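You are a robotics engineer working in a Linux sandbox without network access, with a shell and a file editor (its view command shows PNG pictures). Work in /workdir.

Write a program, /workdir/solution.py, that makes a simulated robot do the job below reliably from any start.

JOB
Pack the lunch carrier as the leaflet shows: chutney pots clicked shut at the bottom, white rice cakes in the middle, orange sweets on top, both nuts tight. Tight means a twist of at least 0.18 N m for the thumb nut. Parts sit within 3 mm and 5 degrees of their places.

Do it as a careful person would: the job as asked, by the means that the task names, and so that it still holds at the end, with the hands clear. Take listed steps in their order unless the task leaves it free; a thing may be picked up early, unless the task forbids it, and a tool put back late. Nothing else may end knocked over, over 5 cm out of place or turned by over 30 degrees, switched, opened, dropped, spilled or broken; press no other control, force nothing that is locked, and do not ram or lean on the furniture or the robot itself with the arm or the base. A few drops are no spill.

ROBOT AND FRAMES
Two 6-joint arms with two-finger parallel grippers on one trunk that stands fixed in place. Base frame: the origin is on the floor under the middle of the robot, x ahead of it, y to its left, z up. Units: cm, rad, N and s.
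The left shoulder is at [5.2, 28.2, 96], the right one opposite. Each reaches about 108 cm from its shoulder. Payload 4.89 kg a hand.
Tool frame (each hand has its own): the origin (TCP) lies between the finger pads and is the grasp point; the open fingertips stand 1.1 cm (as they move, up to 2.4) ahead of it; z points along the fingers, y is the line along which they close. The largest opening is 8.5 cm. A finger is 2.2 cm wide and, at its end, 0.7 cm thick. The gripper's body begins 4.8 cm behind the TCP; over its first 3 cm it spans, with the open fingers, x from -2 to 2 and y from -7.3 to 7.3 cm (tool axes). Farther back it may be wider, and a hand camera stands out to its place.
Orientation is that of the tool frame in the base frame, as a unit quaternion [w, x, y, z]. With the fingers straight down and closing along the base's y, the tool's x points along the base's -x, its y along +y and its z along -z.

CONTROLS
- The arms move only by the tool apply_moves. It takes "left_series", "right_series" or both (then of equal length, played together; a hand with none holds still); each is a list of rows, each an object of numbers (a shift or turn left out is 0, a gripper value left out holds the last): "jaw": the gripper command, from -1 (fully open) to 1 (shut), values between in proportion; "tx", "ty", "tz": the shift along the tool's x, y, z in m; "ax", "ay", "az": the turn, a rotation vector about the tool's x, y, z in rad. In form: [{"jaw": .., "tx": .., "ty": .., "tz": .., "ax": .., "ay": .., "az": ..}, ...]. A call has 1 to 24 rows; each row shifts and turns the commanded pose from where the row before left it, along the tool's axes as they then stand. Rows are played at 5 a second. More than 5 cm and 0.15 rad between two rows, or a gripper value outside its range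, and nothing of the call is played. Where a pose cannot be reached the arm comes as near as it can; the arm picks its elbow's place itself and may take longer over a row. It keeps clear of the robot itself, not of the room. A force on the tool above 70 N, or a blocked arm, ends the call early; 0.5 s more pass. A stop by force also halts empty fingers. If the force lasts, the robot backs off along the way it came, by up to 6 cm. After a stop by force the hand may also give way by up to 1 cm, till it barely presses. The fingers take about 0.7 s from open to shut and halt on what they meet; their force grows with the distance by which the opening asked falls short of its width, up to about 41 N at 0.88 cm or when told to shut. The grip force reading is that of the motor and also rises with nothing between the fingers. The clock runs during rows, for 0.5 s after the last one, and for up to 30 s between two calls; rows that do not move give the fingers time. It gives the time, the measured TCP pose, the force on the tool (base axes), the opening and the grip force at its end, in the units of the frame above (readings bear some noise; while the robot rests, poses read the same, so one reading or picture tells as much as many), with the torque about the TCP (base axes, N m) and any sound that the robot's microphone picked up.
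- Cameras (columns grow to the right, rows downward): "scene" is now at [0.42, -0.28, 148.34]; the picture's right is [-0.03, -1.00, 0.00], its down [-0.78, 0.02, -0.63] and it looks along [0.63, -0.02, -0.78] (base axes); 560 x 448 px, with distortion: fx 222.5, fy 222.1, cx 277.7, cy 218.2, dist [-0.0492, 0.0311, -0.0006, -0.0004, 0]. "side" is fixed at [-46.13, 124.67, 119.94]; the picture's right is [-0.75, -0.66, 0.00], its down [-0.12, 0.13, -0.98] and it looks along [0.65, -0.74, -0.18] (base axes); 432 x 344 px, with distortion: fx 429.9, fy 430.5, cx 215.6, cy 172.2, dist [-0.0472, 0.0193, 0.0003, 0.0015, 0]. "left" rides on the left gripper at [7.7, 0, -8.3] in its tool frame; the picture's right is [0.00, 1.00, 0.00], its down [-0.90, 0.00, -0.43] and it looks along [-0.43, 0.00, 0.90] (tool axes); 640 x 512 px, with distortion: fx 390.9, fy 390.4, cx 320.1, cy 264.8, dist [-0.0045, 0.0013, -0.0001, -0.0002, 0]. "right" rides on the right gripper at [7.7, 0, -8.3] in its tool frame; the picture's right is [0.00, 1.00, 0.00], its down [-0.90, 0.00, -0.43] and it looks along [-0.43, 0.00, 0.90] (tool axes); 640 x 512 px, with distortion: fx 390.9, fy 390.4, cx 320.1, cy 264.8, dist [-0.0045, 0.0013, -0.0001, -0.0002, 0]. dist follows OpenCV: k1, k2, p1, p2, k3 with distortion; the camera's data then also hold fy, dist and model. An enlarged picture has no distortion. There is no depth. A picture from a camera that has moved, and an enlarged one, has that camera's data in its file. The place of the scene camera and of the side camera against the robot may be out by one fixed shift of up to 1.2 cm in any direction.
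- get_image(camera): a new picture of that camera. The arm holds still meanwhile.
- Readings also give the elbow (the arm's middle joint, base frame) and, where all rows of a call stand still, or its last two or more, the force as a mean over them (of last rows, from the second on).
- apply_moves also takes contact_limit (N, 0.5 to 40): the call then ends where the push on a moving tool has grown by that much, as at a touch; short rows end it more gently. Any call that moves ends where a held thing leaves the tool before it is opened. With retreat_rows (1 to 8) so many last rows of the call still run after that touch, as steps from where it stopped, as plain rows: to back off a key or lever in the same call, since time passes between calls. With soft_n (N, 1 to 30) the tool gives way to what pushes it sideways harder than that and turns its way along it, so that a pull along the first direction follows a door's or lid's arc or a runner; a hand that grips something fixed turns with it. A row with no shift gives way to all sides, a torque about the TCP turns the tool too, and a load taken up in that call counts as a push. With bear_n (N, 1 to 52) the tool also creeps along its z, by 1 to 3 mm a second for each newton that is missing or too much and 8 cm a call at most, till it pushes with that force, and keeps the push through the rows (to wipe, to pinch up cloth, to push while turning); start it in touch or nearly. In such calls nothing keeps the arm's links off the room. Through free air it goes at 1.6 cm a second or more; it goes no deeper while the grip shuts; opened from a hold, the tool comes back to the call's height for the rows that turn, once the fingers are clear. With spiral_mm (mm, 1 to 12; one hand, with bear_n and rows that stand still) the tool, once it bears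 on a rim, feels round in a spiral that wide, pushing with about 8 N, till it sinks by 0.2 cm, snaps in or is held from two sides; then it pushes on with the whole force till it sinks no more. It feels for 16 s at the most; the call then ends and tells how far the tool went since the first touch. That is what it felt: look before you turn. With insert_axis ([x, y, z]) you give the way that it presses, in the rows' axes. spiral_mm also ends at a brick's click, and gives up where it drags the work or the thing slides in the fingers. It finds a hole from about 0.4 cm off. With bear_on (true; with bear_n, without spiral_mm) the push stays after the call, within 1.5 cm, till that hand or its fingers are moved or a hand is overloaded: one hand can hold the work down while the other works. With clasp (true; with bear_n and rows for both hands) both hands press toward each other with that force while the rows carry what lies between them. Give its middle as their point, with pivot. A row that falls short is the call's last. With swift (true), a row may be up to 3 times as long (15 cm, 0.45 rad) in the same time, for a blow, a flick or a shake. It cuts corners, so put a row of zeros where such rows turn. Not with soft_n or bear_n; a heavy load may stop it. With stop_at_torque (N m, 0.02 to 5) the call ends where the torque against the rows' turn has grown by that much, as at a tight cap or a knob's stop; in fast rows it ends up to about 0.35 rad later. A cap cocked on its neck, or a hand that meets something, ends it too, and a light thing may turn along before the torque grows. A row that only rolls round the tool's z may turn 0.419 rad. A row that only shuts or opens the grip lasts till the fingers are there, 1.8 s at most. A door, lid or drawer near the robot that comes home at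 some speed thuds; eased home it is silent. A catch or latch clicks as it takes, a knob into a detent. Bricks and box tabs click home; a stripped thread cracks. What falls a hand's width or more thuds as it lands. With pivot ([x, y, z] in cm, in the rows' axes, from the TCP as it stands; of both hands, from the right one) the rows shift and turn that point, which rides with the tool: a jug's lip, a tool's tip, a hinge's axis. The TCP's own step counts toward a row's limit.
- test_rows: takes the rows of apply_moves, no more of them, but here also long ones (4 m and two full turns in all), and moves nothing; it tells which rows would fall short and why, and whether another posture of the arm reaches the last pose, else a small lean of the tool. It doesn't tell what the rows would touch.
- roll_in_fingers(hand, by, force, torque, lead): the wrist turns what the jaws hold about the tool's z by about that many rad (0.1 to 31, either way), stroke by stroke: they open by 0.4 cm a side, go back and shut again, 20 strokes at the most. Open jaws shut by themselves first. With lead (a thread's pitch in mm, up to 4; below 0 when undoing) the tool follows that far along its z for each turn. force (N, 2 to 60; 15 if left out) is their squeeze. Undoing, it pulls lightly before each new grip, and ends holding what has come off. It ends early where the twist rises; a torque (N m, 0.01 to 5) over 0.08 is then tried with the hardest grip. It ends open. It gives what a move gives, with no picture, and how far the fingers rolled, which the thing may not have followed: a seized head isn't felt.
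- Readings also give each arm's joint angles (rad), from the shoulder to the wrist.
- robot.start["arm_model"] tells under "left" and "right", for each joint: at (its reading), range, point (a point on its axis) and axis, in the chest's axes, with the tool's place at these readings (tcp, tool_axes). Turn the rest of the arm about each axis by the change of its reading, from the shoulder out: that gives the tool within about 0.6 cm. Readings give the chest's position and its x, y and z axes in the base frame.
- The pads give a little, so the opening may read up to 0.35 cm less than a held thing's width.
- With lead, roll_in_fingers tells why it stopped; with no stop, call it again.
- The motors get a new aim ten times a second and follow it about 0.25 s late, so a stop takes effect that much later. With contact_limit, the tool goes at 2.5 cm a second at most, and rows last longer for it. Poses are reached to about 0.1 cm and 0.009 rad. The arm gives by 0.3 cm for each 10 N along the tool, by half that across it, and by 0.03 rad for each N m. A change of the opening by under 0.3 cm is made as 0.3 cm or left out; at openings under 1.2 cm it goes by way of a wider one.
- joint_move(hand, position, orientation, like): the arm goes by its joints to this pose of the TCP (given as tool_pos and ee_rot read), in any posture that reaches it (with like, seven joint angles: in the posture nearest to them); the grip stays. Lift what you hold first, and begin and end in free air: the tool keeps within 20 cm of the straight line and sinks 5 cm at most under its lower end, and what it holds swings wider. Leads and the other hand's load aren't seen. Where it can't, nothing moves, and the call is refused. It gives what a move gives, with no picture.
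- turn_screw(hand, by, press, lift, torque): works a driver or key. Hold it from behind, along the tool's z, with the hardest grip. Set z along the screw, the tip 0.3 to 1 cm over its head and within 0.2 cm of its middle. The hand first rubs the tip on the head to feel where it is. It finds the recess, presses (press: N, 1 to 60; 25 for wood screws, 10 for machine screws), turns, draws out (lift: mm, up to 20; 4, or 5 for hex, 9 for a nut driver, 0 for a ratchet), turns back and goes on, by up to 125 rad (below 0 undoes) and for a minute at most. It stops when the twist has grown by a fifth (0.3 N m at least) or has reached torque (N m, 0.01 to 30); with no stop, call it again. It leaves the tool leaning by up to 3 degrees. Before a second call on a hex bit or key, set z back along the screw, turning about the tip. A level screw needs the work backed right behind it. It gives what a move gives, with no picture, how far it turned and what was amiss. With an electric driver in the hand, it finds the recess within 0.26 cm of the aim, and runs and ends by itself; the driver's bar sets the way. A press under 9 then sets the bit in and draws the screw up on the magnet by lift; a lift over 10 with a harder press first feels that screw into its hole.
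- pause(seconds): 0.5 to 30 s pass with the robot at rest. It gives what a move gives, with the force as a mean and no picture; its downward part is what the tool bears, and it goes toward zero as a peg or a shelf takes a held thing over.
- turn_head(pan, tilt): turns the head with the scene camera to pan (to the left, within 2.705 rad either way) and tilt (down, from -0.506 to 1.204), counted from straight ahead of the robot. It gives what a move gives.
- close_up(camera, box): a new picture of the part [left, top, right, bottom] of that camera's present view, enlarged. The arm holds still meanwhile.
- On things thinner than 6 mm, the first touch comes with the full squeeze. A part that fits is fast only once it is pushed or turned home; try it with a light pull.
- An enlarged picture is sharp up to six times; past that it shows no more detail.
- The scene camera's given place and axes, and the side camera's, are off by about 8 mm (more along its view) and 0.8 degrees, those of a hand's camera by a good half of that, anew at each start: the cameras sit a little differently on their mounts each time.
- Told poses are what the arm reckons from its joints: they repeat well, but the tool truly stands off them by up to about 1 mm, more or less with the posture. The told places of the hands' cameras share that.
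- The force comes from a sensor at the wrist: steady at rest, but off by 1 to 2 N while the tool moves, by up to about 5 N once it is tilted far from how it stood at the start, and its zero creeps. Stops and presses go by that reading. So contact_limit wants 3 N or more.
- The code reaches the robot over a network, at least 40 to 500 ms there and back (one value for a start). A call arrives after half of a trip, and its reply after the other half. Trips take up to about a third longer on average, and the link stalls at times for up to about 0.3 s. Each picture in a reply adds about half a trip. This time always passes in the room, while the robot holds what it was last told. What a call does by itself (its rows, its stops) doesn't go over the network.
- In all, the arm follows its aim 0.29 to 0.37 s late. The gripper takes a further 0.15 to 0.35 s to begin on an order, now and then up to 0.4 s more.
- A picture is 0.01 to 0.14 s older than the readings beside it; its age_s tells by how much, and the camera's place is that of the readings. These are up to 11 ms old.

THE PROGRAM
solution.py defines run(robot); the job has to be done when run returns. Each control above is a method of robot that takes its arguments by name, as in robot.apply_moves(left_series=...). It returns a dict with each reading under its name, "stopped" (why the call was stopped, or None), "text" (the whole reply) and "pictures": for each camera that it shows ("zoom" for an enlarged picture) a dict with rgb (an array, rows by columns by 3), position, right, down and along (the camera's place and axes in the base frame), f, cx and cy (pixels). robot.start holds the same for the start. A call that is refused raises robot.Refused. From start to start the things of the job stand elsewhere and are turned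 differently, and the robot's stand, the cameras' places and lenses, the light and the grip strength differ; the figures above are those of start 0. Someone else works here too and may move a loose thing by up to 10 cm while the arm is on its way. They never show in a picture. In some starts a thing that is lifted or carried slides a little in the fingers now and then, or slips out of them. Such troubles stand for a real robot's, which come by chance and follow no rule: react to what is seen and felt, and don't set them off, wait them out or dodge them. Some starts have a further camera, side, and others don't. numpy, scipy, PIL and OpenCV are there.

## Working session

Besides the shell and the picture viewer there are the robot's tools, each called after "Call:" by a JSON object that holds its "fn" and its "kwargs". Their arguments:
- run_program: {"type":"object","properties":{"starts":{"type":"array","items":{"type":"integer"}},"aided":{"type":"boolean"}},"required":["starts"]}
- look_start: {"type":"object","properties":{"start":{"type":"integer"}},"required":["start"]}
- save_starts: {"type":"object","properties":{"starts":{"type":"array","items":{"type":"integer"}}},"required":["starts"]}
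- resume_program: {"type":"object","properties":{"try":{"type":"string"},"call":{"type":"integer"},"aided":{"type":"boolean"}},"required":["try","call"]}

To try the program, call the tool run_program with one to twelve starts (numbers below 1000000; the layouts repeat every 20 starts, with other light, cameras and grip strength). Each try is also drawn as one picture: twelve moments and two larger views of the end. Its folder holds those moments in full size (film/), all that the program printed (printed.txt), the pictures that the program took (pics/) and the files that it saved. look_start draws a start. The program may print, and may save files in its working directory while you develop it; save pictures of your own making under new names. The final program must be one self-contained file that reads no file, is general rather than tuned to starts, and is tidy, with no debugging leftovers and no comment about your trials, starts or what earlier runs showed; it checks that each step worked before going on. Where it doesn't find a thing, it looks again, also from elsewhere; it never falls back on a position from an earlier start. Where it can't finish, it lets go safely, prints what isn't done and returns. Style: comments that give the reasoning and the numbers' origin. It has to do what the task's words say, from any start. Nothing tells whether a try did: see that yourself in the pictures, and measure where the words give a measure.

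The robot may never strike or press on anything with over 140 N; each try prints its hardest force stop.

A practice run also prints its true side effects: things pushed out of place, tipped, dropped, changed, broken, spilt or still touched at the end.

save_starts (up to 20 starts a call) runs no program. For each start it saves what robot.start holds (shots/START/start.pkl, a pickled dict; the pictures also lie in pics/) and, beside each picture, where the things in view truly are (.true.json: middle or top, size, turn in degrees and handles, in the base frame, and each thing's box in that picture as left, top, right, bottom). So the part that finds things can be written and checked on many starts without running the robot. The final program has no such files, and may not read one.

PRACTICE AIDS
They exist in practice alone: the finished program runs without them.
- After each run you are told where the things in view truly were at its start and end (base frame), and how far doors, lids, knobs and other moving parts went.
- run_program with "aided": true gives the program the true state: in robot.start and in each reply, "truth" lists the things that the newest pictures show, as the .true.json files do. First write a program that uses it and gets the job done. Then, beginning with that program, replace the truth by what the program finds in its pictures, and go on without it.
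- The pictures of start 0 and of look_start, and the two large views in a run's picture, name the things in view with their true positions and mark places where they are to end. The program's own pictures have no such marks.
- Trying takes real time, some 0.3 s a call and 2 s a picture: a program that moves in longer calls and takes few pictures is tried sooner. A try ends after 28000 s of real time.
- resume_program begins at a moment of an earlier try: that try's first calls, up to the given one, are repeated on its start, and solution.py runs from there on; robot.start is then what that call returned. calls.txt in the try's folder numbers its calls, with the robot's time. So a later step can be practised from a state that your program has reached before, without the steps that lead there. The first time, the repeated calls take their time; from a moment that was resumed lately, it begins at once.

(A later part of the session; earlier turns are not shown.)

View /workdir/tmp/all_scene.png

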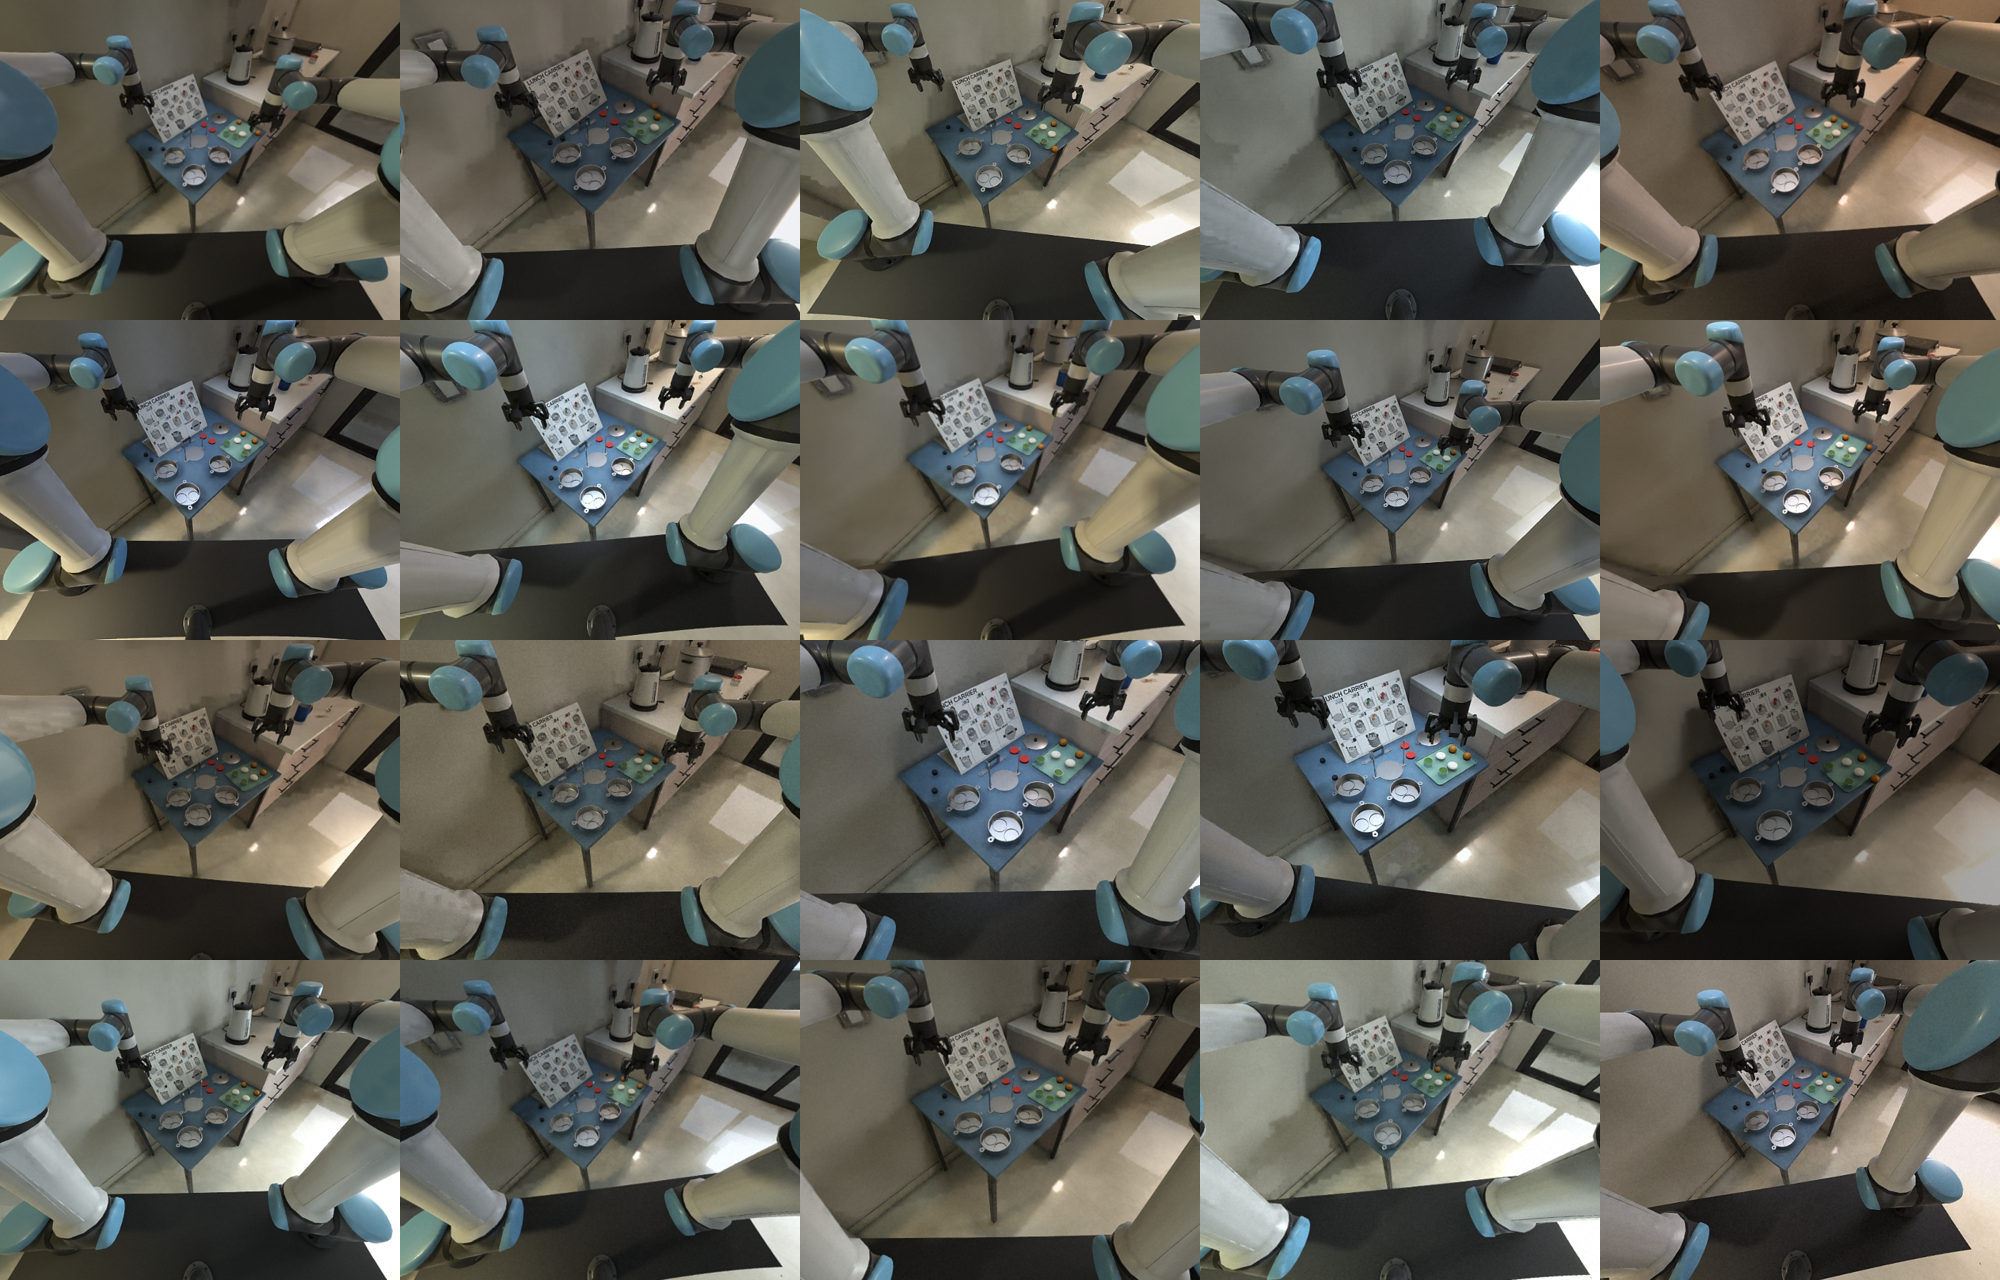

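```bash
cd /workdir; python3 -c "
import json,pickle,numpy as np,glob
from collections import defaultdict
D=defaultdict(list)
for i in range(20):
    seen={}
    for c in ['scene','left','right','side']:
        try: t=json.load(open(f'shots/{i}/pics/000_{c}.true.json'))
        except: continue
        for th in t['things']:
            seen[(th['name'],tuple(th['centre']))]=th
    d=pickle.load(open(f'shots/{i}/start.pkl','rb'))
    print(i,len(seen),d['left_tool_pos'],d['right_tool_pos'],d['chest position'],d['head pan, tilt'],list(d['pictures']), [ (p['f'],p['rgb'].shape[:2]) for p in d['pictures'].values()][:3])
    by=defaultdict(list)
    for th in seen.values(): by[th['name']].append(th)
    for n,l in by.items():
        l.sort(key=lambda t:t['centre'][1])
        D[n].append((i,l))
for n,v in D.items():
    print(n)
    for i,l in v:
        print('  ',i,' | '.join(f\"{t['centre']} {t['yaw']:.0f} t{t['tilt']}\" for t in l), l[0]['size'])
"
```

```text
0 16 [65.0, 25.15, 102.37] [54.11, -31.05, 100.13] [-0.01, -0.0, 96.01] [-0.03, 0.89] ['scene', 'right', 'left', 'side'] [(222.5, (448, 560)), (390.9, (512, 640)), (390.9, (512, 640))]
1 16 [62.08, 26.38, 98.22] [69.28, -29.79, 101.72] [0.02, 0.01, 95.99] [-0.04, 0.892] ['scene', 'right', 'left', 'side'] [(278.0, (448, 560)), (390.9, (512, 640)), (390.9, (512, 640))]
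2 16 [67.74, 39.89, 104.25] [54.15, -14.61, 108.1] [0.01, 0.01, 96.01] [0.113, 0.93] ['scene', 'right', 'left', 'side'] [(238.7, (448, 560)), (390.9, (512, 640)), (390.9, (512, 640))]
3 16 [56.16, 19.12, 107.33] [69.16, -29.87, 99.92] [-0.0, 0.0, 95.99] [-0.024, 0.935] ['scene', 'right', 'left', 'side'] [(239.5, (448, 560)), (390.9, (512, 640)), (390.9, (512, 640))]
4 16 [63.27, 32.52, 105.82] [52.93, -18.39, 107.9] [-0.01, 0.01, 96.0] [-0.058, 0.929] ['scene', 'right', 'left', 'side'] [(252.4, (448, 560)), (390.9, (512, 640)), (390.9, (512, 640))]
5 16 [65.31, 33.24, 102.1] [57.86, -22.22, 107.59] [-0.01, -0.01, 96.0] [-0.01, 0.948] ['scene', 'right', 'left', 'side'] [(228.1, (448, 560)), (390.9, (512, 640)), (390.9, (512, 640))]
6 16 [52.05, 20.83, 108.75] [68.0, -40.61, 103.96] [0.0, 0.02, 96.01] [-0.079, 0.953] ['scene', 'right', 'left', 'side'] [(226.7, (448, 560)), (390.9, (512, 640)), (390.9, (512, 640))]
7 16 [58.47, 17.52, 107.69] [60.16, -38.81, 106.16] [0.01, 0.02, 96.01] [-0.136, 0.927] ['scene', 'right', 'left', 'side'] [(229.1, (448, 560)), (390.9, (512, 640)), (390.9, (512, 640))]
8 16 [53.51, 16.55, 107.49] [56.88, -27.89, 98.11] [-0.01, -0.01, 96.01] [-0.065, 0.862] ['scene', 'right', 'left', 'side'] [(234.0, (448, 560)), (390.9, (512, 640)), (390.9, (512, 640))]
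9 16 [54.23, 14.2, 108.24] [70.01, -33.53, 100.74] [-0.0, -0.0, 95.99] [-0.052, 0.885] ['scene', 'right', 'left', 'side'] [(255.2, (448, 560)), (390.9, (512, 640)), (390.9, (512, 640))]
10 16 [56.92, 24.05, 101.85] [64.55, -21.87, 107.76] [-0.02, -0.01, 96.0] [0.096, 0.894] ['scene', 'right', 'left', 'side'] [(236.0, (448, 560)), (390.9, (512, 640)), (390.9, (512, 640))]
11 16 [54.37, 26.98, 108.71] [58.84, -32.62, 99.58] [-0.01, 0.01, 96.01] [-0.014, 0.867] ['scene', 'right', 'left', 'side'] [(271.9, (448, 560)), (390.9, (512, 640)), (390.9, (512, 640))]
12 16 [53.19, 17.63, 105.49] [70.6, -36.61, 100.57] [0.0, 0.0, 96.0] [-0.019, 0.937] ['scene', 'right', 'left', 'side'] [(309.4, (448, 560)), (390.9, (512, 640)), (390.9, (512, 640))]
13 16 [54.15, 35.54, 106.76] [55.54, -7.56, 103.44] [-0.01, 0.0, 95.99] [0.133, 0.916] ['scene', 'right', 'left', 'side'] [(306.6, (448, 560)), (390.9, (512, 640)), (390.9, (512, 640))]
14 16 [64.39, 32.42, 102.63] [52.56, -19.34, 105.6] [0.02, -0.01, 96.0] [0.082, 0.939] ['scene', 'right', 'left', 'side'] [(306.4, (448, 560)), (390.9, (512, 640)), (390.9, (512, 640))]
15 16 [62.9, 26.97, 101.16] [62.27, -36.16, 105.8] [-0.0, 0.0, 95.99] [-0.016, 0.897] ['scene', 'right', 'left', 'side'] [(227.9, (448, 560)), (390.9, (512, 640)), (390.9, (512, 640))]
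16 16 [66.11, 30.06, 106.28] [51.37, -22.43, 106.0] [-0.01, -0.01, 96.0] [-0.115, 0.916] ['scene', 'right', 'left', 'side'] [(224.7, (448, 560)), (390.9, (512, 640)), (390.9, (512, 640))]
17 16 [63.22, 20.79, 108.27] [64.49, -30.62, 107.12] [0.01, 0.01, 96.01] [-0.024, 0.831] ['scene', 'right', 'left', 'side'] [(294.0, (448, 560)), (390.9, (512, 640)), (390.9, (512, 640))]
18 16 [57.54, 14.65, 101.97] [50.71, -23.87, 107.1] [-0.0, -0.0, 96.0] [-0.093, 0.915] ['scene', 'right', 'left', 'side'] [(245.4, (448, 560)), (390.9, (512, 640)), (390.9, (512, 640))]
19 16 [54.52, 12.99, 101.89] [66.22, -34.42, 102.65] [0.01, 0.02, 95.99] [-0.164, 0.935] ['scene', 'right', 'left', 'side'] [(230.3, (448, 560)), (390.9, (512, 640)), (390.9, (512, 640))]
carrier frame
   0 [72.5, -3.2, 81.5] -44 t0 [16.8, 12.0, 14.9]
   1 [71.9, -3.5, 81.5] -41 t0 [16.8, 12.0, 14.9]
   2 [69.1, 6.7, 81.5] -43 t0 [16.8, 12.0, 14.9]
   3 [66.8, -4.6, 81.5] -46 t0 [16.8, 12.0, 14.9]
   4 [65.1, 2.8, 81.5] -45 t0 [16.8, 12.0, 14.9]
   5 [68.5, 1.7, 81.5] -42 t0 [16.8, 12.0, 14.9]
   6 [63.8, -4.0, 81.5] -50 t0 [16.8, 12.0, 14.9]
   7 [71.1, -3.8, 81.5] -45 t0 [16.8, 12.0, 14.9]
   8 [72.4, -3.0, 81.5] -43 t0 [16.8, 12.0, 14.9]
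   9 [70.8, -5.0, 81.5] -52 t0 [16.8, 12.0, 14.9]
   10 [71.0, 3.5, 81.5] -50 t0 [16.8, 12.0, 14.9]
   11 [76.4, 0.5, 81.5] -49 t0 [16.8, 12.0, 14.9]
   12 [63.5, -3.3, 81.5] -55 t0 [16.8, 12.0, 14.9]
   13 [67.9, 13.2, 81.5] -51 t0 [16.8, 12.0, 14.9]
   14 [64.1, 9.2, 81.5] -40 t0 [16.8, 12.0, 14.9]
   15 [68.9, 1.5, 81.5] -44 t0 [16.8, 12.0, 14.9]
   16 [67.4, -0.1, 81.5] -50 t0 [16.8, 12.0, 14.9]
   17 [77.1, -3.3, 81.5] -49 t0 [16.8, 12.0, 14.9]
   18 [72.3, -3.8, 81.5] -37 t0 [16.8, 12.0, 14.9]
   19 [63.1, -4.1, 81.5] -46 t0 [16.8, 12.0, 14.9]
lunch tin
   0 [58.4, -14.7, 76.2] 44 t0 | [45.0, -0.1, 76.2] -42 t0 | [58.4, 11.1, 76.2] -41 t0 [16.8, 12.4, 4.4]
   1 [60.6, -15.0, 76.2] -41 t0 | [44.8, 0.5, 76.2] -52 t0 | [58.7, 11.0, 76.2] -52 t0 [16.8, 12.4, 4.4]
   2 [55.4, -3.5, 76.2] 46 t0 | [40.2, 9.8, 76.2] -14 t0 | [57.5, 22.5, 76.2] -49 t0 [16.8, 12.4, 4.4]
   3 [53.9, -14.4, 76.2] -56 t0 | [38.8, -0.3, 76.2] -49 t0 | [49.4, 10.9, 76.2] -47 t0 [16.8, 12.4, 4.4]
   4 [53.8, -9.0, 76.2] -44 t0 | [40.1, 3.5, 76.2] -45 t0 | [52.6, 17.3, 76.2] -43 t0 [16.8, 12.4, 4.4]
   5 [57.6, -12.9, 76.2] -43 t0 | [38.8, 4.9, 76.2] 12 t0 | [54.2, 16.8, 76.2] 140 t0 [16.8, 12.4, 4.4]
   6 [54.5, -17.8, 76.2] -50 t0 | [36.8, -0.2, 76.2] -28 t0 | [49.4, 10.4, 76.2] -46 t0 [16.8, 12.4, 4.4]
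   7 [60.1, -17.1, 76.2] -134 t0 | [41.5, -1.6, 76.2] 116 t0 | [54.9, 9.0, 76.2] -47 t0 [16.8, 12.4, 4.4]
   8 [62.2, -15.9, 76.2] -49 t0 | [48.3, -2.0, 76.2] -49 t0 | [57.5, 10.7, 76.2] -43 t0 [16.8, 12.4, 4.4]
   9 [57.5, -18.3, 76.2] 151 t0 | [44.5, -0.9, 76.2] -48 t0 | [56.4, 9.7, 76.2] -42 t0 [16.8, 12.4, 4.4]
   10 [59.1, -8.3, 76.2] 43 t0 | [45.6, 5.8, 76.2] -44 t0 | [55.7, 16.9, 76.2] -40 t0 [16.8, 12.4, 4.4]
   11 [65.1, -11.8, 76.2] 129 t0 | [47.6, 2.4, 76.2] -67 t0 | [61.8, 14.4, 76.2] -49 t0 [16.8, 12.4, 4.4]
   12 [52.9, -16.5, 76.2] -50 t0 | [39.0, -3.0, 76.2] -46 t0 | [51.8, 12.8, 76.2] 135 t0 [16.8, 12.4, 4.4]
   13 [54.5, 4.8, 76.2] -52 t0 | [40.0, 17.0, 76.2] 31 t0 | [54.4, 27.6, 76.2] -45 t0 [16.8, 12.4, 4.4]
   14 [53.2, -2.1, 76.2] -43 t0 | [37.4, 13.1, 76.2] -41 t0 | [52.3, 27.0, 76.2] -54 t0 [16.8, 12.4, 4.4]
   15 [57.1, -11.5, 76.2] -55 t0 | [43.4, 3.2, 76.2] -50 t0 | [54.4, 13.4, 76.2] -45 t0 [16.8, 12.4, 4.4]
   16 [58.2, -13.3, 76.2] -45 t0 | [43.1, 0.9, 76.2] 127 t0 | [53.3, 14.0, 76.2] -48 t0 [16.8, 12.4, 4.4]
   17 [67.1, -15.8, 76.2] -54 t0 | [53.0, -0.2, 76.2] -47 t0 | [62.3, 11.7, 76.2] 139 t0 [16.8, 12.4, 4.4]
   18 [59.8, -15.4, 76.2] -50 t0 | [41.9, -0.5, 76.2] -15 t0 | [57.9, 9.1, 76.2] -45 t0 [16.8, 12.4, 4.4]
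   19 [53.2, -15.5, 76.2] -50 t0 | [39.6, -0.7, 76.2] -40 t0 | [50.7, 11.6, 76.2] -47 t0 [16.8, 12.4, 4.4]
carrier lid
   0 [96.8, -18.9, 75.2] -46 t0 [16.8, 12.5, 2.4]
   1 [95.3, -20.3, 75.2] -39 t0 [16.8, 12.5, 2.4]
   2 [92.4, -8.2, 75.2] -47 t0 [16.8, 12.5, 2.4]
   3 [90.4, -20.1, 75.2] -53 t0 [16.8, 12.5, 2.4]
   4 [90.5, -14.5, 75.2] -43 t0 [16.8, 12.5, 2.4]
   5 [92.6, -16.3, 75.2] -45 t0 [16.8, 12.5, 2.4]
   6 [89.6, -19.5, 75.2] -51 t0 [16.8, 12.5, 2.4]
   7 [97.0, -20.5, 75.2] -46 t0 [16.8, 12.5, 2.4]
   8 [96.3, -22.4, 75.2] -40 t0 [16.8, 12.5, 2.4]
   9 [95.6, -19.4, 75.2] -43 t0 [16.8, 12.5, 2.4]
   10 [95.1, -12.4, 75.2] -46 t0 [16.8, 12.5, 2.4]
   11 [106.3, -11.2, 75.2] -41 t0 [16.8, 12.5, 2.4]
   12 [89.1, -19.8, 75.2] -45 t0 [16.8, 12.5, 2.4]
   13 [93.1, -3.4, 75.2] -48 t0 [16.8, 12.5, 2.4]
   14 [88.6, -6.0, 75.2] -33 t0 [16.8, 12.5, 2.4]
   15 [94.5, -17.9, 75.2] -46 t0 [16.8, 12.5, 2.4]
   16 [94.3, -17.2, 75.2] -44 t0 [16.8, 12.5, 2.4]
   17 [102.6, -20.1, 75.2] -34 t0 [16.8, 12.5, 2.4]
   18 [95.6, -19.4, 75.2] -46 t0 [16.8, 12.5, 2.4]
   19 [88.4, -19.0, 75.2] -49 t0 [16.8, 12.5, 2.4]
carrier handle
   0 [78.7, 4.2, 76.6] -43 t0 [17.0, 2.2, 5.3]
   1 [79.2, 3.6, 76.6] -52 t0 [17.0, 2.2, 5.3]
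   2 [76.4, 14.1, 76.6] -44 t0 [17.0, 2.2, 5.3]
   3 [71.6, 7.0, 76.6] -46 t0 [17.0, 2.2, 5.3]
   4 [74.4, 11.5, 76.6] -42 t0 [17.0, 2.2, 5.3]
   5 [76.2, 6.9, 76.6] -45 t0 [17.0, 2.2, 5.3]
   6 [73.0, 4.1, 76.6] -43 t0 [17.0, 2.2, 5.3]
   7 [77.7, 3.5, 76.6] -45 t0 [17.0, 2.2, 5.3]
   8 [79.8, 3.4, 76.6] -45 t0 [17.0, 2.2, 5.3]
   9 [75.8, 4.2, 76.6] -42 t0 [17.0, 2.2, 5.3]
   10 [80.2, 10.2, 76.6] -39 t0 [17.0, 2.2, 5.3]
   11 [79.3, 13.7, 76.6] -47 t0 [17.0, 2.2, 5.3]
   12 [72.6, 1.7, 76.6] -44 t0 [17.0, 2.2, 5.3]
   13 [76.5, 20.7, 76.6] -45 t0 [17.0, 2.2, 5.3]
   14 [72.4, 18.9, 76.6] -43 t0 [17.0, 2.2, 5.3]
   15 [76.2, 6.9, 76.6] -45 t0 [17.0, 2.2, 5.3]
   16 [73.5, 7.6, 76.6] -48 t0 [17.0, 2.2, 5.3]
   17 [86.7, 4.3, 76.6] -40 t0 [17.0, 2.2, 5.3]
   18 [79.8, 3.4, 76.6] -45 t0 [17.0, 2.2, 5.3]
   19 [70.2, 4.1, 76.6] -56 t0 [17.0, 2.2, 5.3]
chutney pot
   0 [75.0, -27.2, 75.7] -43 t0 | [77.4, -21.5, 75.7] 138 t0 [4.0, 4.0, 2.7]
   1 [71.4, -25.2, 75.7] 106 t0 | [79.0, -21.3, 75.7] -166 t0 [4.0, 4.0, 2.7]
   2 [66.5, -17.6, 75.7] 21 t0 | [73.3, -12.9, 75.7] 140 t0 [4.0, 4.0, 2.7]
   3 [64.3, -29.0, 75.7] 138 t0 | [68.8, -21.2, 75.7] 89 t0 [4.0, 4.0, 2.7]
   4 [65.6, -20.5, 75.7] -127 t0 | [70.4, -14.4, 75.7] 131 t0 [4.0, 4.0, 2.7]
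   5 [66.5, -28.5, 75.7] -169 t0 | [75.1, -18.8, 75.7] 80 t0 [4.0, 4.0, 2.7]
   6 [67.0, -29.2, 75.7] 109 t0 | [72.2, -22.8, 75.7] 135 t0 [4.0, 4.0, 2.7]
   7 [72.6, -28.8, 75.7] 135 t0 | [80.3, -21.9, 75.7] 153 t0 [4.0, 4.0, 2.7]
   8 [68.7, -28.6, 75.7] 82 t0 | [77.2, -23.6, 75.7] 133 t0 [4.0, 4.0, 2.7]
   9 [71.5, -29.2, 75.7] 142 t0 | [75.1, -21.5, 75.7] -146 t0 [4.0, 4.0, 2.7]
   10 [71.0, -18.8, 75.7] 127 t0 | [77.4, -14.0, 75.7] 127 t0 [4.0, 4.0, 2.7]
   11 [76.4, -23.9, 75.7] 136 t0 | [83.4, -15.9, 75.7] -54 t0 [4.0, 4.0, 2.7]
   12 [65.1, -26.7, 75.7] -81 t0 | [73.6, -20.0, 75.7] -73 t0 [4.0, 4.0, 2.7]
   13 [68.3, -10.6, 75.7] 17 t0 | [73.5, -3.9, 75.7] 133 t0 [4.0, 4.0, 2.7]
   14 [61.6, -15.1, 75.7] -53 t0 | [69.9, -6.4, 75.7] 61 t0 [4.0, 4.0, 2.7]
   15 [68.2, -24.7, 75.7] -145 t0 | [72.8, -20.6, 75.7] 135 t0 [4.0, 4.0, 2.7]
   16 [67.8, -28.1, 75.7] -98 t0 | [74.9, -16.9, 75.7] -8 t0 [4.0, 4.0, 2.7]
   17 [78.7, -27.8, 75.7] -110 t0 | [83.2, -23.1, 75.7] 134 t0 [4.0, 4.0, 2.7]
   18 [71.0, -27.5, 75.7] 132 t0 | [76.9, -22.1, 75.7] 132 t0 [4.0, 4.0, 2.7]
   19 [58.6, -32.2, 75.3] -6 t0 | [70.0, -21.4, 75.7] 132 t0 [4.0, 4.0, 2.7]
rice cake
   0 [77.8, -32.8, 75.6] 138 t0 | [83.2, -26.8, 75.6] 138 t0 [4.8, 4.7, 2.4]
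   1 [75.9, -33.6, 75.6] 130 t0 | [82.0, -28.5, 75.6] 130 t0 [4.8, 4.7, 2.4]
   2 [73.9, -22.8, 75.6] -38 t0 | [79.4, -18.0, 75.6] 140 t0 [4.8, 4.7, 2.4]
   3 [70.2, -34.3, 75.6] 138 t0 | [75.5, -28.4, 75.6] 138 t0 [4.8, 4.7, 2.4]
   4 [69.5, -25.6, 75.6] 131 t0 | [76.6, -21.8, 75.6] 127 t0 [4.8, 4.7, 2.4]
   5 [72.9, -31.6, 75.6] 132 t0 | [78.8, -26.2, 75.6] 132 t0 [4.8, 4.7, 2.4]
   6 [72.0, -34.1, 75.6] 135 t0 | [77.7, -28.4, 75.6] 135 t0 [4.8, 4.7, 2.4]
   7 [78.2, -34.4, 75.6] 135 t0 | [83.9, -28.8, 75.6] 135 t0 [4.8, 4.7, 2.4]
   8 [76.7, -34.9, 75.6] 133 t0 | [82.6, -29.4, 75.6] 133 t0 [4.8, 4.7, 2.4]
   9 [77.8, -34.1, 75.6] 142 t0 | [82.7, -27.7, 75.6] 142 t0 [4.8, 4.7, 2.4]
   10 [75.8, -25.1, 75.6] 127 t0 | [82.2, -20.3, 75.6] 127 t0 [4.8, 4.7, 2.4]
   11 [82.2, -29.3, 75.6] 136 t0 | [88.4, -24.8, 75.6] -58 t0 [4.8, 4.7, 2.4]
   12 [72.1, -33.6, 75.6] 135 t0 | [77.7, -28.0, 75.6] 135 t0 [4.8, 4.7, 2.4]
   13 [73.1, -15.1, 75.6] 133 t0 | [78.9, -9.6, 75.6] 133 t0 [4.8, 4.7, 2.4]
   14 [68.8, -20.1, 75.6] 132 t0 | [74.7, -14.7, 75.6] 132 t0 [4.8, 4.7, 2.4]
   15 [72.7, -31.8, 75.6] 135 t0 | [78.4, -26.2, 75.6] 135 t0 [4.8, 4.7, 2.4]
   16 [74.6, -30.7, 75.6] 139 t0 | [79.9, -24.7, 75.6] 139 t0 [4.8, 4.7, 2.4]
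   17 [83.1, -34.3, 75.6] 134 t0 | [88.8, -28.7, 75.6] 134 t0 [4.8, 4.7, 2.4]
   18 [76.4, -33.3, 75.6] 132 t0 | [82.3, -27.9, 75.6] 132 t0 [4.8, 4.7, 2.4]
   19 [69.4, -32.6, 75.6] 132 t0 | [75.3, -27.3, 75.6] 132 t0 [4.8, 4.7, 2.4]
sweet ball
   0 [79.2, -43.6, 75.6] 32 t0 | [90.2, -32.8, 76.0] -122 t0 [4.2, 4.1, 3.3]
   1 [93.6, -37.7, 75.6] 79 t0 | [84.0, -37.0, 76.0] -160 t0 [4.2, 4.1, 3.3]
   2 [82.9, -24.8, 76.0] -148 t0 | [62.5, -23.5, 75.6] -16 t0 [4.2, 4.1, 3.3]
   3 [75.2, -38.6, 76.0] -55 t0 | [83.8, -33.0, 76.0] 82 t0 [4.2, 4.1, 3.3]
   4 [74.7, -31.5, 76.0] 131 t0 | [80.8, -26.3, 76.0] 131 t0 [4.2, 4.1, 3.3]
   5 [78.2, -37.4, 76.0] 132 t0 | [85.3, -31.2, 76.0] 29 t0 [4.2, 4.1, 3.3]
   6 [76.5, -39.3, 76.0] -2 t0 | [83.3, -34.1, 76.0] 135 t0 [4.2, 4.1, 3.3]
   7 [72.3, -38.4, 75.6] 106 t0 | [90.9, -35.8, 76.0] 8 t0 [4.2, 4.1, 3.3]
   8 [82.1, -40.7, 76.0] 133 t0 | [87.9, -35.2, 76.0] 133 t0 [4.2, 4.1, 3.3]
   9 [79.7, -44.4, 75.6] -107 t0 | [88.9, -32.6, 76.0] 142 t0 [4.2, 4.1, 3.3]
   10 [80.6, -31.4, 76.0] 127 t0 | [87.0, -26.6, 76.0] 127 t0 [4.2, 4.1, 3.3]
   11 [87.9, -34.8, 76.0] 136 t0 | [96.0, -27.9, 76.0] -31 t0 [4.2, 4.1, 3.3]
   12 [77.6, -39.2, 76.0] 135 t0 | [86.4, -33.1, 76.0] -95 t0 [4.2, 4.1, 3.3]
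   13 [80.4, -22.1, 76.0] -170 t0 | [84.3, -15.4, 76.0] 133 t0 [4.2, 4.1, 3.3]
   14 [65.6, -27.0, 75.7] -76 t2 | [78.2, -22.2, 76.0] -33 t0 [4.2, 4.1, 3.3]
   15 [77.2, -39.7, 76.0] 24 t0 | [85.4, -33.1, 76.0] -129 t0 [4.2, 4.1, 3.3]
   16 [78.9, -37.4, 76.0] -38 t0 | [88.1, -28.0, 76.0] 71 t0 [4.2, 4.1, 3.3]
   17 [88.6, -39.9, 76.0] 134 t0 | [95.1, -36.6, 76.0] 115 t0 [4.2, 4.1, 3.3]
   18 [80.4, -40.4, 76.0] -32 t0 | [88.7, -35.7, 76.0] 119 t0 [4.2, 4.1, 3.3]
   19 [75.4, -40.0, 76.0] -114 t0 | [82.2, -32.9, 76.0] 147 t0 [4.2, 4.1, 3.3]
pot lid
   0 [83.3, -13.0, 74.6] 128 t0 | [88.9, -7.6, 74.6] 161 t0 [4.6, 4.6, 1.2]
   1 [82.1, -13.1, 74.6] 151 t0 | [89.3, -7.4, 74.6] 137 t0 [4.6, 4.6, 1.2]
   2 [79.4, -2.5, 74.6] 136 t0 | [84.1, 3.4, 74.6] 137 t0 [4.6, 4.6, 1.2]
   3 [77.6, -13.3, 74.6] 129 t0 | [83.4, -6.6, 74.6] 138 t0 [4.6, 4.6, 1.2]
   4 [76.5, -4.7, 74.6] -26 t0 | [81.9, 0.2, 74.6] 128 t0 [4.6, 4.6, 1.2]
   5 [79.2, -9.8, 74.6] 151 t0 | [84.0, -4.2, 74.6] 122 t0 [4.6, 4.6, 1.2]
   6 [75.4, -13.1, 74.6] 137 t0 | [81.2, -7.0, 74.6] 36 t0 [4.6, 4.6, 1.2]
   7 [82.9, -14.3, 74.6] 128 t0 | [89.1, -8.0, 74.6] 147 t0 [4.6, 4.6, 1.2]
   8 [82.9, -11.5, 74.6] 149 t0 | [88.6, -7.6, 74.6] 131 t0 [4.6, 4.6, 1.2]
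   9 [85.1, -11.0, 74.6] 129 t0 | [87.4, -3.5, 74.6] -139 t0 [4.6, 4.6, 1.2]
   10 [83.7, -5.0, 74.6] 142 t0 | [89.0, 0.7, 74.6] 151 t0 [4.6, 4.6, 1.2]
   11 [86.6, -8.3, 74.6] 139 t0 | [94.2, -4.1, 74.6] 21 t0 [4.6, 4.6, 1.2]
   12 [76.0, -13.1, 74.6] 135 t0 | [82.2, -8.7, 74.6] 124 t0 [4.6, 4.6, 1.2]
   13 [78.7, 4.7, 74.6] 130 t0 | [85.2, 8.1, 74.6] 117 t0 [4.6, 4.6, 1.2]
   14 [75.6, 0.7, 74.6] -132 t0 | [81.3, 6.1, 74.6] -142 t0 [4.6, 4.6, 1.2]
   15 [81.1, -9.4, 74.6] 137 t0 | [88.0, -6.0, 74.6] 134 t0 [4.6, 4.6, 1.2]
   16 [79.7, -8.7, 74.6] 141 t0 | [86.3, -3.6, 74.6] 151 t0 [4.6, 4.6, 1.2]
   17 [88.1, -11.9, 74.6] 142 t0 | [95.5, -6.2, 74.6] 138 t0 [4.6, 4.6, 1.2]
   18 [83.6, -13.4, 74.6] 131 t0 | [88.8, -8.4, 74.6] 131 t0 [4.6, 4.6, 1.2]
   19 [76.0, -13.1, 74.6] 135 t0 | [79.2, -6.6, 74.6] 157 t0 [4.6, 4.6, 1.2]
thumb nut
   0 [65.8, 18.8, 74.9] 71 t0 | [66.0, 26.7, 74.9] -93 t0 [2.6, 2.6, 1.9]
   1 [70.3, 14.1, 74.9] 79 t0 | [67.7, 20.3, 74.9] -21 t0 [2.6, 2.6, 1.9]
   2 [72.3, 31.3, 74.9] 163 t0 | [73.7, 40.3, 74.9] 163 t0 [2.6, 2.6, 1.9]
   3 [54.8, 21.7, 74.9] 12 t0 | [65.9, 25.3, 74.9] 146 t0 [2.6, 2.6, 1.9]
   4 [63.4, 30.1, 74.9] 44 t0 | [55.7, 32.0, 74.9] -56 t0 [2.6, 2.6, 1.9]
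   5 [63.0, 26.8, 74.9] 117 t0 | [67.2, 30.8, 74.9] -21 t0 [2.6, 2.6, 1.9]
   6 [58.9, 19.9, 74.9] -156 t0 | [52.1, 21.7, 74.9] 177 t0 [2.6, 2.6, 1.9]
   7 [63.0, 17.6, 74.9] 109 t0 | [75.2, 20.8, 74.9] 112 t0 [2.6, 2.6, 1.9]
   8 [69.1, 13.7, 74.9] 107 t0 | [66.9, 21.8, 74.9] -125 t0 [2.6, 2.6, 1.9]
   9 [65.3, 15.7, 74.9] 126 t0 | [70.2, 24.7, 74.9] -12 t0 [2.6, 2.6, 1.9]
   10 [67.9, 21.2, 74.9] 29 t0 | [68.8, 37.0, 74.9] -110 t0 [2.6, 2.6, 1.9]
   11 [68.1, 22.7, 74.9] 124 t0 | [63.7, 28.2, 74.9] 99 t0 [2.6, 2.6, 1.9]
   12 [57.6, 25.8, 74.9] 127 t0 | [68.0, 27.4, 74.9] -173 t0 [2.6, 2.6, 1.9]
   13 [59.8, 36.5, 74.9] 23 t0 | [69.4, 45.5, 74.9] -172 t0 [2.6, 2.6, 1.9]
   14 [65.0, 41.2, 74.9] 114 t0 | [60.7, 44.9, 74.9] 27 t0 [2.6, 2.6, 1.9]
   15 [59.2, 24.5, 74.9] 85 t0 | [60.9, 32.3, 74.9] 127 t0 [2.6, 2.6, 1.9]
   16 [58.6, 26.1, 74.9] -136 t0 | [68.9, 28.0, 74.9] 171 t0 [2.6, 2.6, 1.9]
   17 [71.0, 25.7, 74.9] 175 t0 | [83.1, 26.1, 74.9] 79 t0 [2.6, 2.6, 1.9]
   18 [68.5, 16.8, 74.9] 159 t0 | [70.1, 24.0, 74.9] -51 t0 [2.6, 2.6, 1.9]
   19 [65.3, 17.1, 74.9] 164 t0 | [63.4, 24.2, 74.9] 152 t0 [2.6, 2.6, 1.9]
```

```bash
cd /workdir; cat > solution.py <<'EOF'
import numpy as np
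def run(robot):
    print([m for m in dir(robot) if not m.startswith('_')])
    r = robot.close_up(camera="scene", box=[195, 95, 305, 200])
    print(r["text"])
    print({k:(v if k!='rgb' else v.shape) for k,v in r["pictures"]["zoom"].items()})
    r = robot.close_up(camera="scene", box=[200, 150, 370, 270])
    r = robot.close_up(camera="left", box=[100, 230, 400, 512])
    print({k:(v if k!='rgb' else v.shape) for k,v in r["pictures"]["zoom"].items()})
    r = robot.apply_moves(left_series=[{"tz":-0.03}]*3)
    print(r["text"]); print(r.keys(), r["pictures"].keys())
    r = robot.get_image(camera="left")
    print(r["text"]); print(r.keys(), r["pictures"].keys())
    r = robot.test_rows(left_series=[{"tx":-0.6}])
    print(r["text"]); print(r.keys())
EOF
```

```text
(no output)
```

Call:
{"fn": "run_program", "kwargs": {"starts": [0], "aided": true}}

```text
start 0: the program ran to its end; ended at 2 s after 6 calls; force stops 0; side effects: none; picture: runs/002_start0/film.png
truly, at the start (base frame, cm): carrier frame middle [72.5, -3.2, 81.5], turned -44.0 degrees; lunch tin middle [58.4, -14.7, 76.2], turned 44.0 degrees; lunch tin middle [45.0, -0.1, 76.2], turned -42.0 degrees; lunch tin middle [58.4, 11.1, 76.2], turned -41.0 degrees; carrier lid middle [96.8, -18.9, 75.2], turned -46.0 degrees; carrier handle middle [78.7, 4.2, 76.6], turned -43.0 degrees; chutney pot middle [75.0, -27.2, 75.7], turned -43.0 degrees; rice cake middle [77.8, -32.8, 75.6], turned 138.0 degrees; sweet ball middle [79.2, -43.6, 75.6], turned 32.0 degrees; chutney pot middle [77.4, -21.5, 75.7], turned 138.0 degrees; rice cake middle [83.2, -26.8, 75.6], turned 138.0 degrees; sweet ball middle [90.2, -32.8, 76.0], turned -122.0 degrees; pot lid middle [83.3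, -13.0, 74.6], turned 128.0 degrees; thumb nut middle [66.0, 26.7, 74.9], turned -93.0 degrees; pot lid middle [88.9, -7.6, 74.6], turned 161.0 degrees; thumb nut middle [65.8, 18.8, 74.9], turned 71.0 degrees
truly, at the end (base frame, cm): carrier frame middle [72.5, -3.2, 81.5], turned -44.0 degrees; lunch tin middle [58.4, -14.7, 76.2], turned 44.0 degrees; lunch tin middle [45.0, -0.1, 76.2], turned -42.0 degrees; lunch tin middle [58.4, 11.1, 76.2], turned -41.0 degrees; carrier lid middle [96.8, -18.9, 75.2], turned -46.0 degrees; carrier handle middle [78.7, 4.2, 76.6], turned -43.0 degrees; chutney pot middle [75.0, -27.2, 75.7], turned -43.0 degrees; rice cake middle [77.8, -32.8, 75.6], turned 138.0 degrees; sweet ball middle [79.2, -43.6, 75.6], turned 32.0 degrees; chutney pot middle [77.4, -21.5, 75.7], turned 138.0 degrees; rice cake middle [83.2, -26.8, 75.6], turned 138.0 degrees; sweet ball middle [90.2, -32.8, 76.0], turned -122.0 degrees; pot lid middle [83.3, -13.0, 74.6], turned 128.0 degrees; thumb nut middle [66.0, 26.7, 74.9], turned -93.0 degrees; pot lid middle [88.9, -7.6, 74.6], turned 161.0 degrees; thumb nut middle [65.8, 18.8, 74.9], turned 71.0 degrees
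['Refused', 'start']
4.16 times; it has an f, cx and cy of its own
{'position': array([  0.42,  -0.28, 148.34]), 'right': array([-0.0302, -0.9995,  0.    ]), 'down': array([-0.7765,  0.0235, -0.6297]), 'along': array([ 0.6294, -0.019 , -0.7768]), 'f': 926.4, 'cx': 397.0, 'cy': 521.4, 'age_s': 0.029, 'rgb': (445, 560, 3)}
{'position': array([ 57.19,  25.16, 110.65]), 'right': array([-0.002 ,  1.    , -0.0013]), 'down': array([0.9027, 0.0024, 0.4304]), 'along': array([ 4.304e-01, -3.000e-04, -9.027e-01]), 'f': 707.2, 'cx': 446.9, 'cy': 62.9, 'age_s': 0.018, 'rgb': (512, 640, 3)}
time: 2.0
left_tool_pos: [64.98, 25.17, 111.35]
left_ee_rot: [0.001, 0.0, 1.0, 0.0]
left_ft_force: [0.5, -0.2, -0.2]
left_moment: [0.0, 0.05, -0.01]
left_grip_width: 8.51
left_gripper_force: 0.2
left_joint angles: [0.058, 0.253, 0.0, 1.358, 1.613, 1.571, 0.058]
left_elbow: [16.6, 40.7, 137.12]
right_tool_pos: [54.12, -31.04, 100.13]
right_ee_rot: [0.0, 0.001, 1.0, 0.0]
right_ft_force: [0.2, 0.1, 0.0]
right_moment: [-0.01, 0.02, -0.01]
right_grip_width: 8.51
right_gripper_force: 0.0
right_joint angles: [-0.051, 0.023, 0.0, 1.918, 1.941, 1.571, -0.049]
right_elbow: [7.01, -41.3, 138.5]
left joints allow a turn about the tool's z of: [2.967, -2.967]
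chest position: [0.0, -0.0, 96.01]
chest axes: [[1.0, 0.0, -0.0001], [0.0, 1.0, 0.0], [0.0001, 0.0, 1.0]]
head pan, tilt: [-0.03, 0.89]
dict_keys(['stopped', 'text', 'time', 'left_tool_pos', 'left_ee_rot', 'left_ft_force', 'left_moment', 'left_grip_width', 'left_gripper_force', 'left_joint angles', 'left_elbow', 'right_tool_pos', 'right_ee_rot', 'right_ft_force', 'right_moment', 'right_grip_width', 'right_gripper_force', 'right_joint angles', 'right_elbow', "left joints allow a turn about the tool's z of", 'chest position', 'chest axes', 'head pan, tilt', 'truth', 'pictures']) dict_keys([])
taken
dict_keys(['stopped', 'text', 'taken', 'truth', 'pictures']) dict_keys(['left'])
left hand would fall short: row 1 (row 1: joint 3 at its end (1 is at the shoulder); short by 38.0 cm and 0.0 rad; no clear posture reaches the last pose from here)
dict_keys(['stopped', 'text', 'left hand would fall short', 'truth', 'pictures'])
```

```bash
cd /workdir; find runs | head -50; cat runs/002_start0/calls.txt; df -h /workdir
```

```text
runs
runs/002_start0
runs/002_start0/film
runs/002_start0/film/01_0s.png
runs/002_start0/film/03_0s.png
runs/002_start0/film/07_2s.png
runs/002_start0/film/06_2s.png
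runs/002_start0/film/09_2s.png
runs/002_start0/film/02_0s.png
runs/002_start0/film/00_0s.png
runs/002_start0/film/04_0s.png
runs/002_start0/film/05_0s.png
runs/002_start0/film/10_2s.png
runs/002_start0/film/11_2s.png
runs/002_start0/film/08_2s.png
runs/002_start0/calls.txt
runs/002_start0/solution.py
runs/002_start0/printed.txt
runs/002_start0/pics
runs/002_start0/pics/000_scene.png
runs/002_start0/pics/003_zoom.json
runs/002_start0/pics/000_left.json
runs/002_start0/pics/000_left.png
runs/002_start0/pics/002_zoom.json
runs/002_start0/pics/000_scene.json
runs/002_start0/pics/000_right.png
runs/002_start0/pics/001_zoom.png
runs/002_start0/pics/001_zoom.json
runs/002_start0/pics/005_left.json
runs/002_start0/pics/000_side.json
runs/002_start0/pics/005_left.png
runs/002_start0/pics/003_zoom.png
runs/002_start0/pics/002_zoom.png
runs/002_start0/pics/000_right.json
runs/002_start0/pics/000_side.png
runs/002_start0/film.png
1 0.1 s close_up
2 0.3 s close_up
3 0.6 s close_up
4 2.0 s apply_moves
5 2.1 s get_image
6 2.4 s test_rows
Filesystem      Size  Used Avail Use% Mounted on
/dev/vda        252G  1.5G   80G   2% /
```

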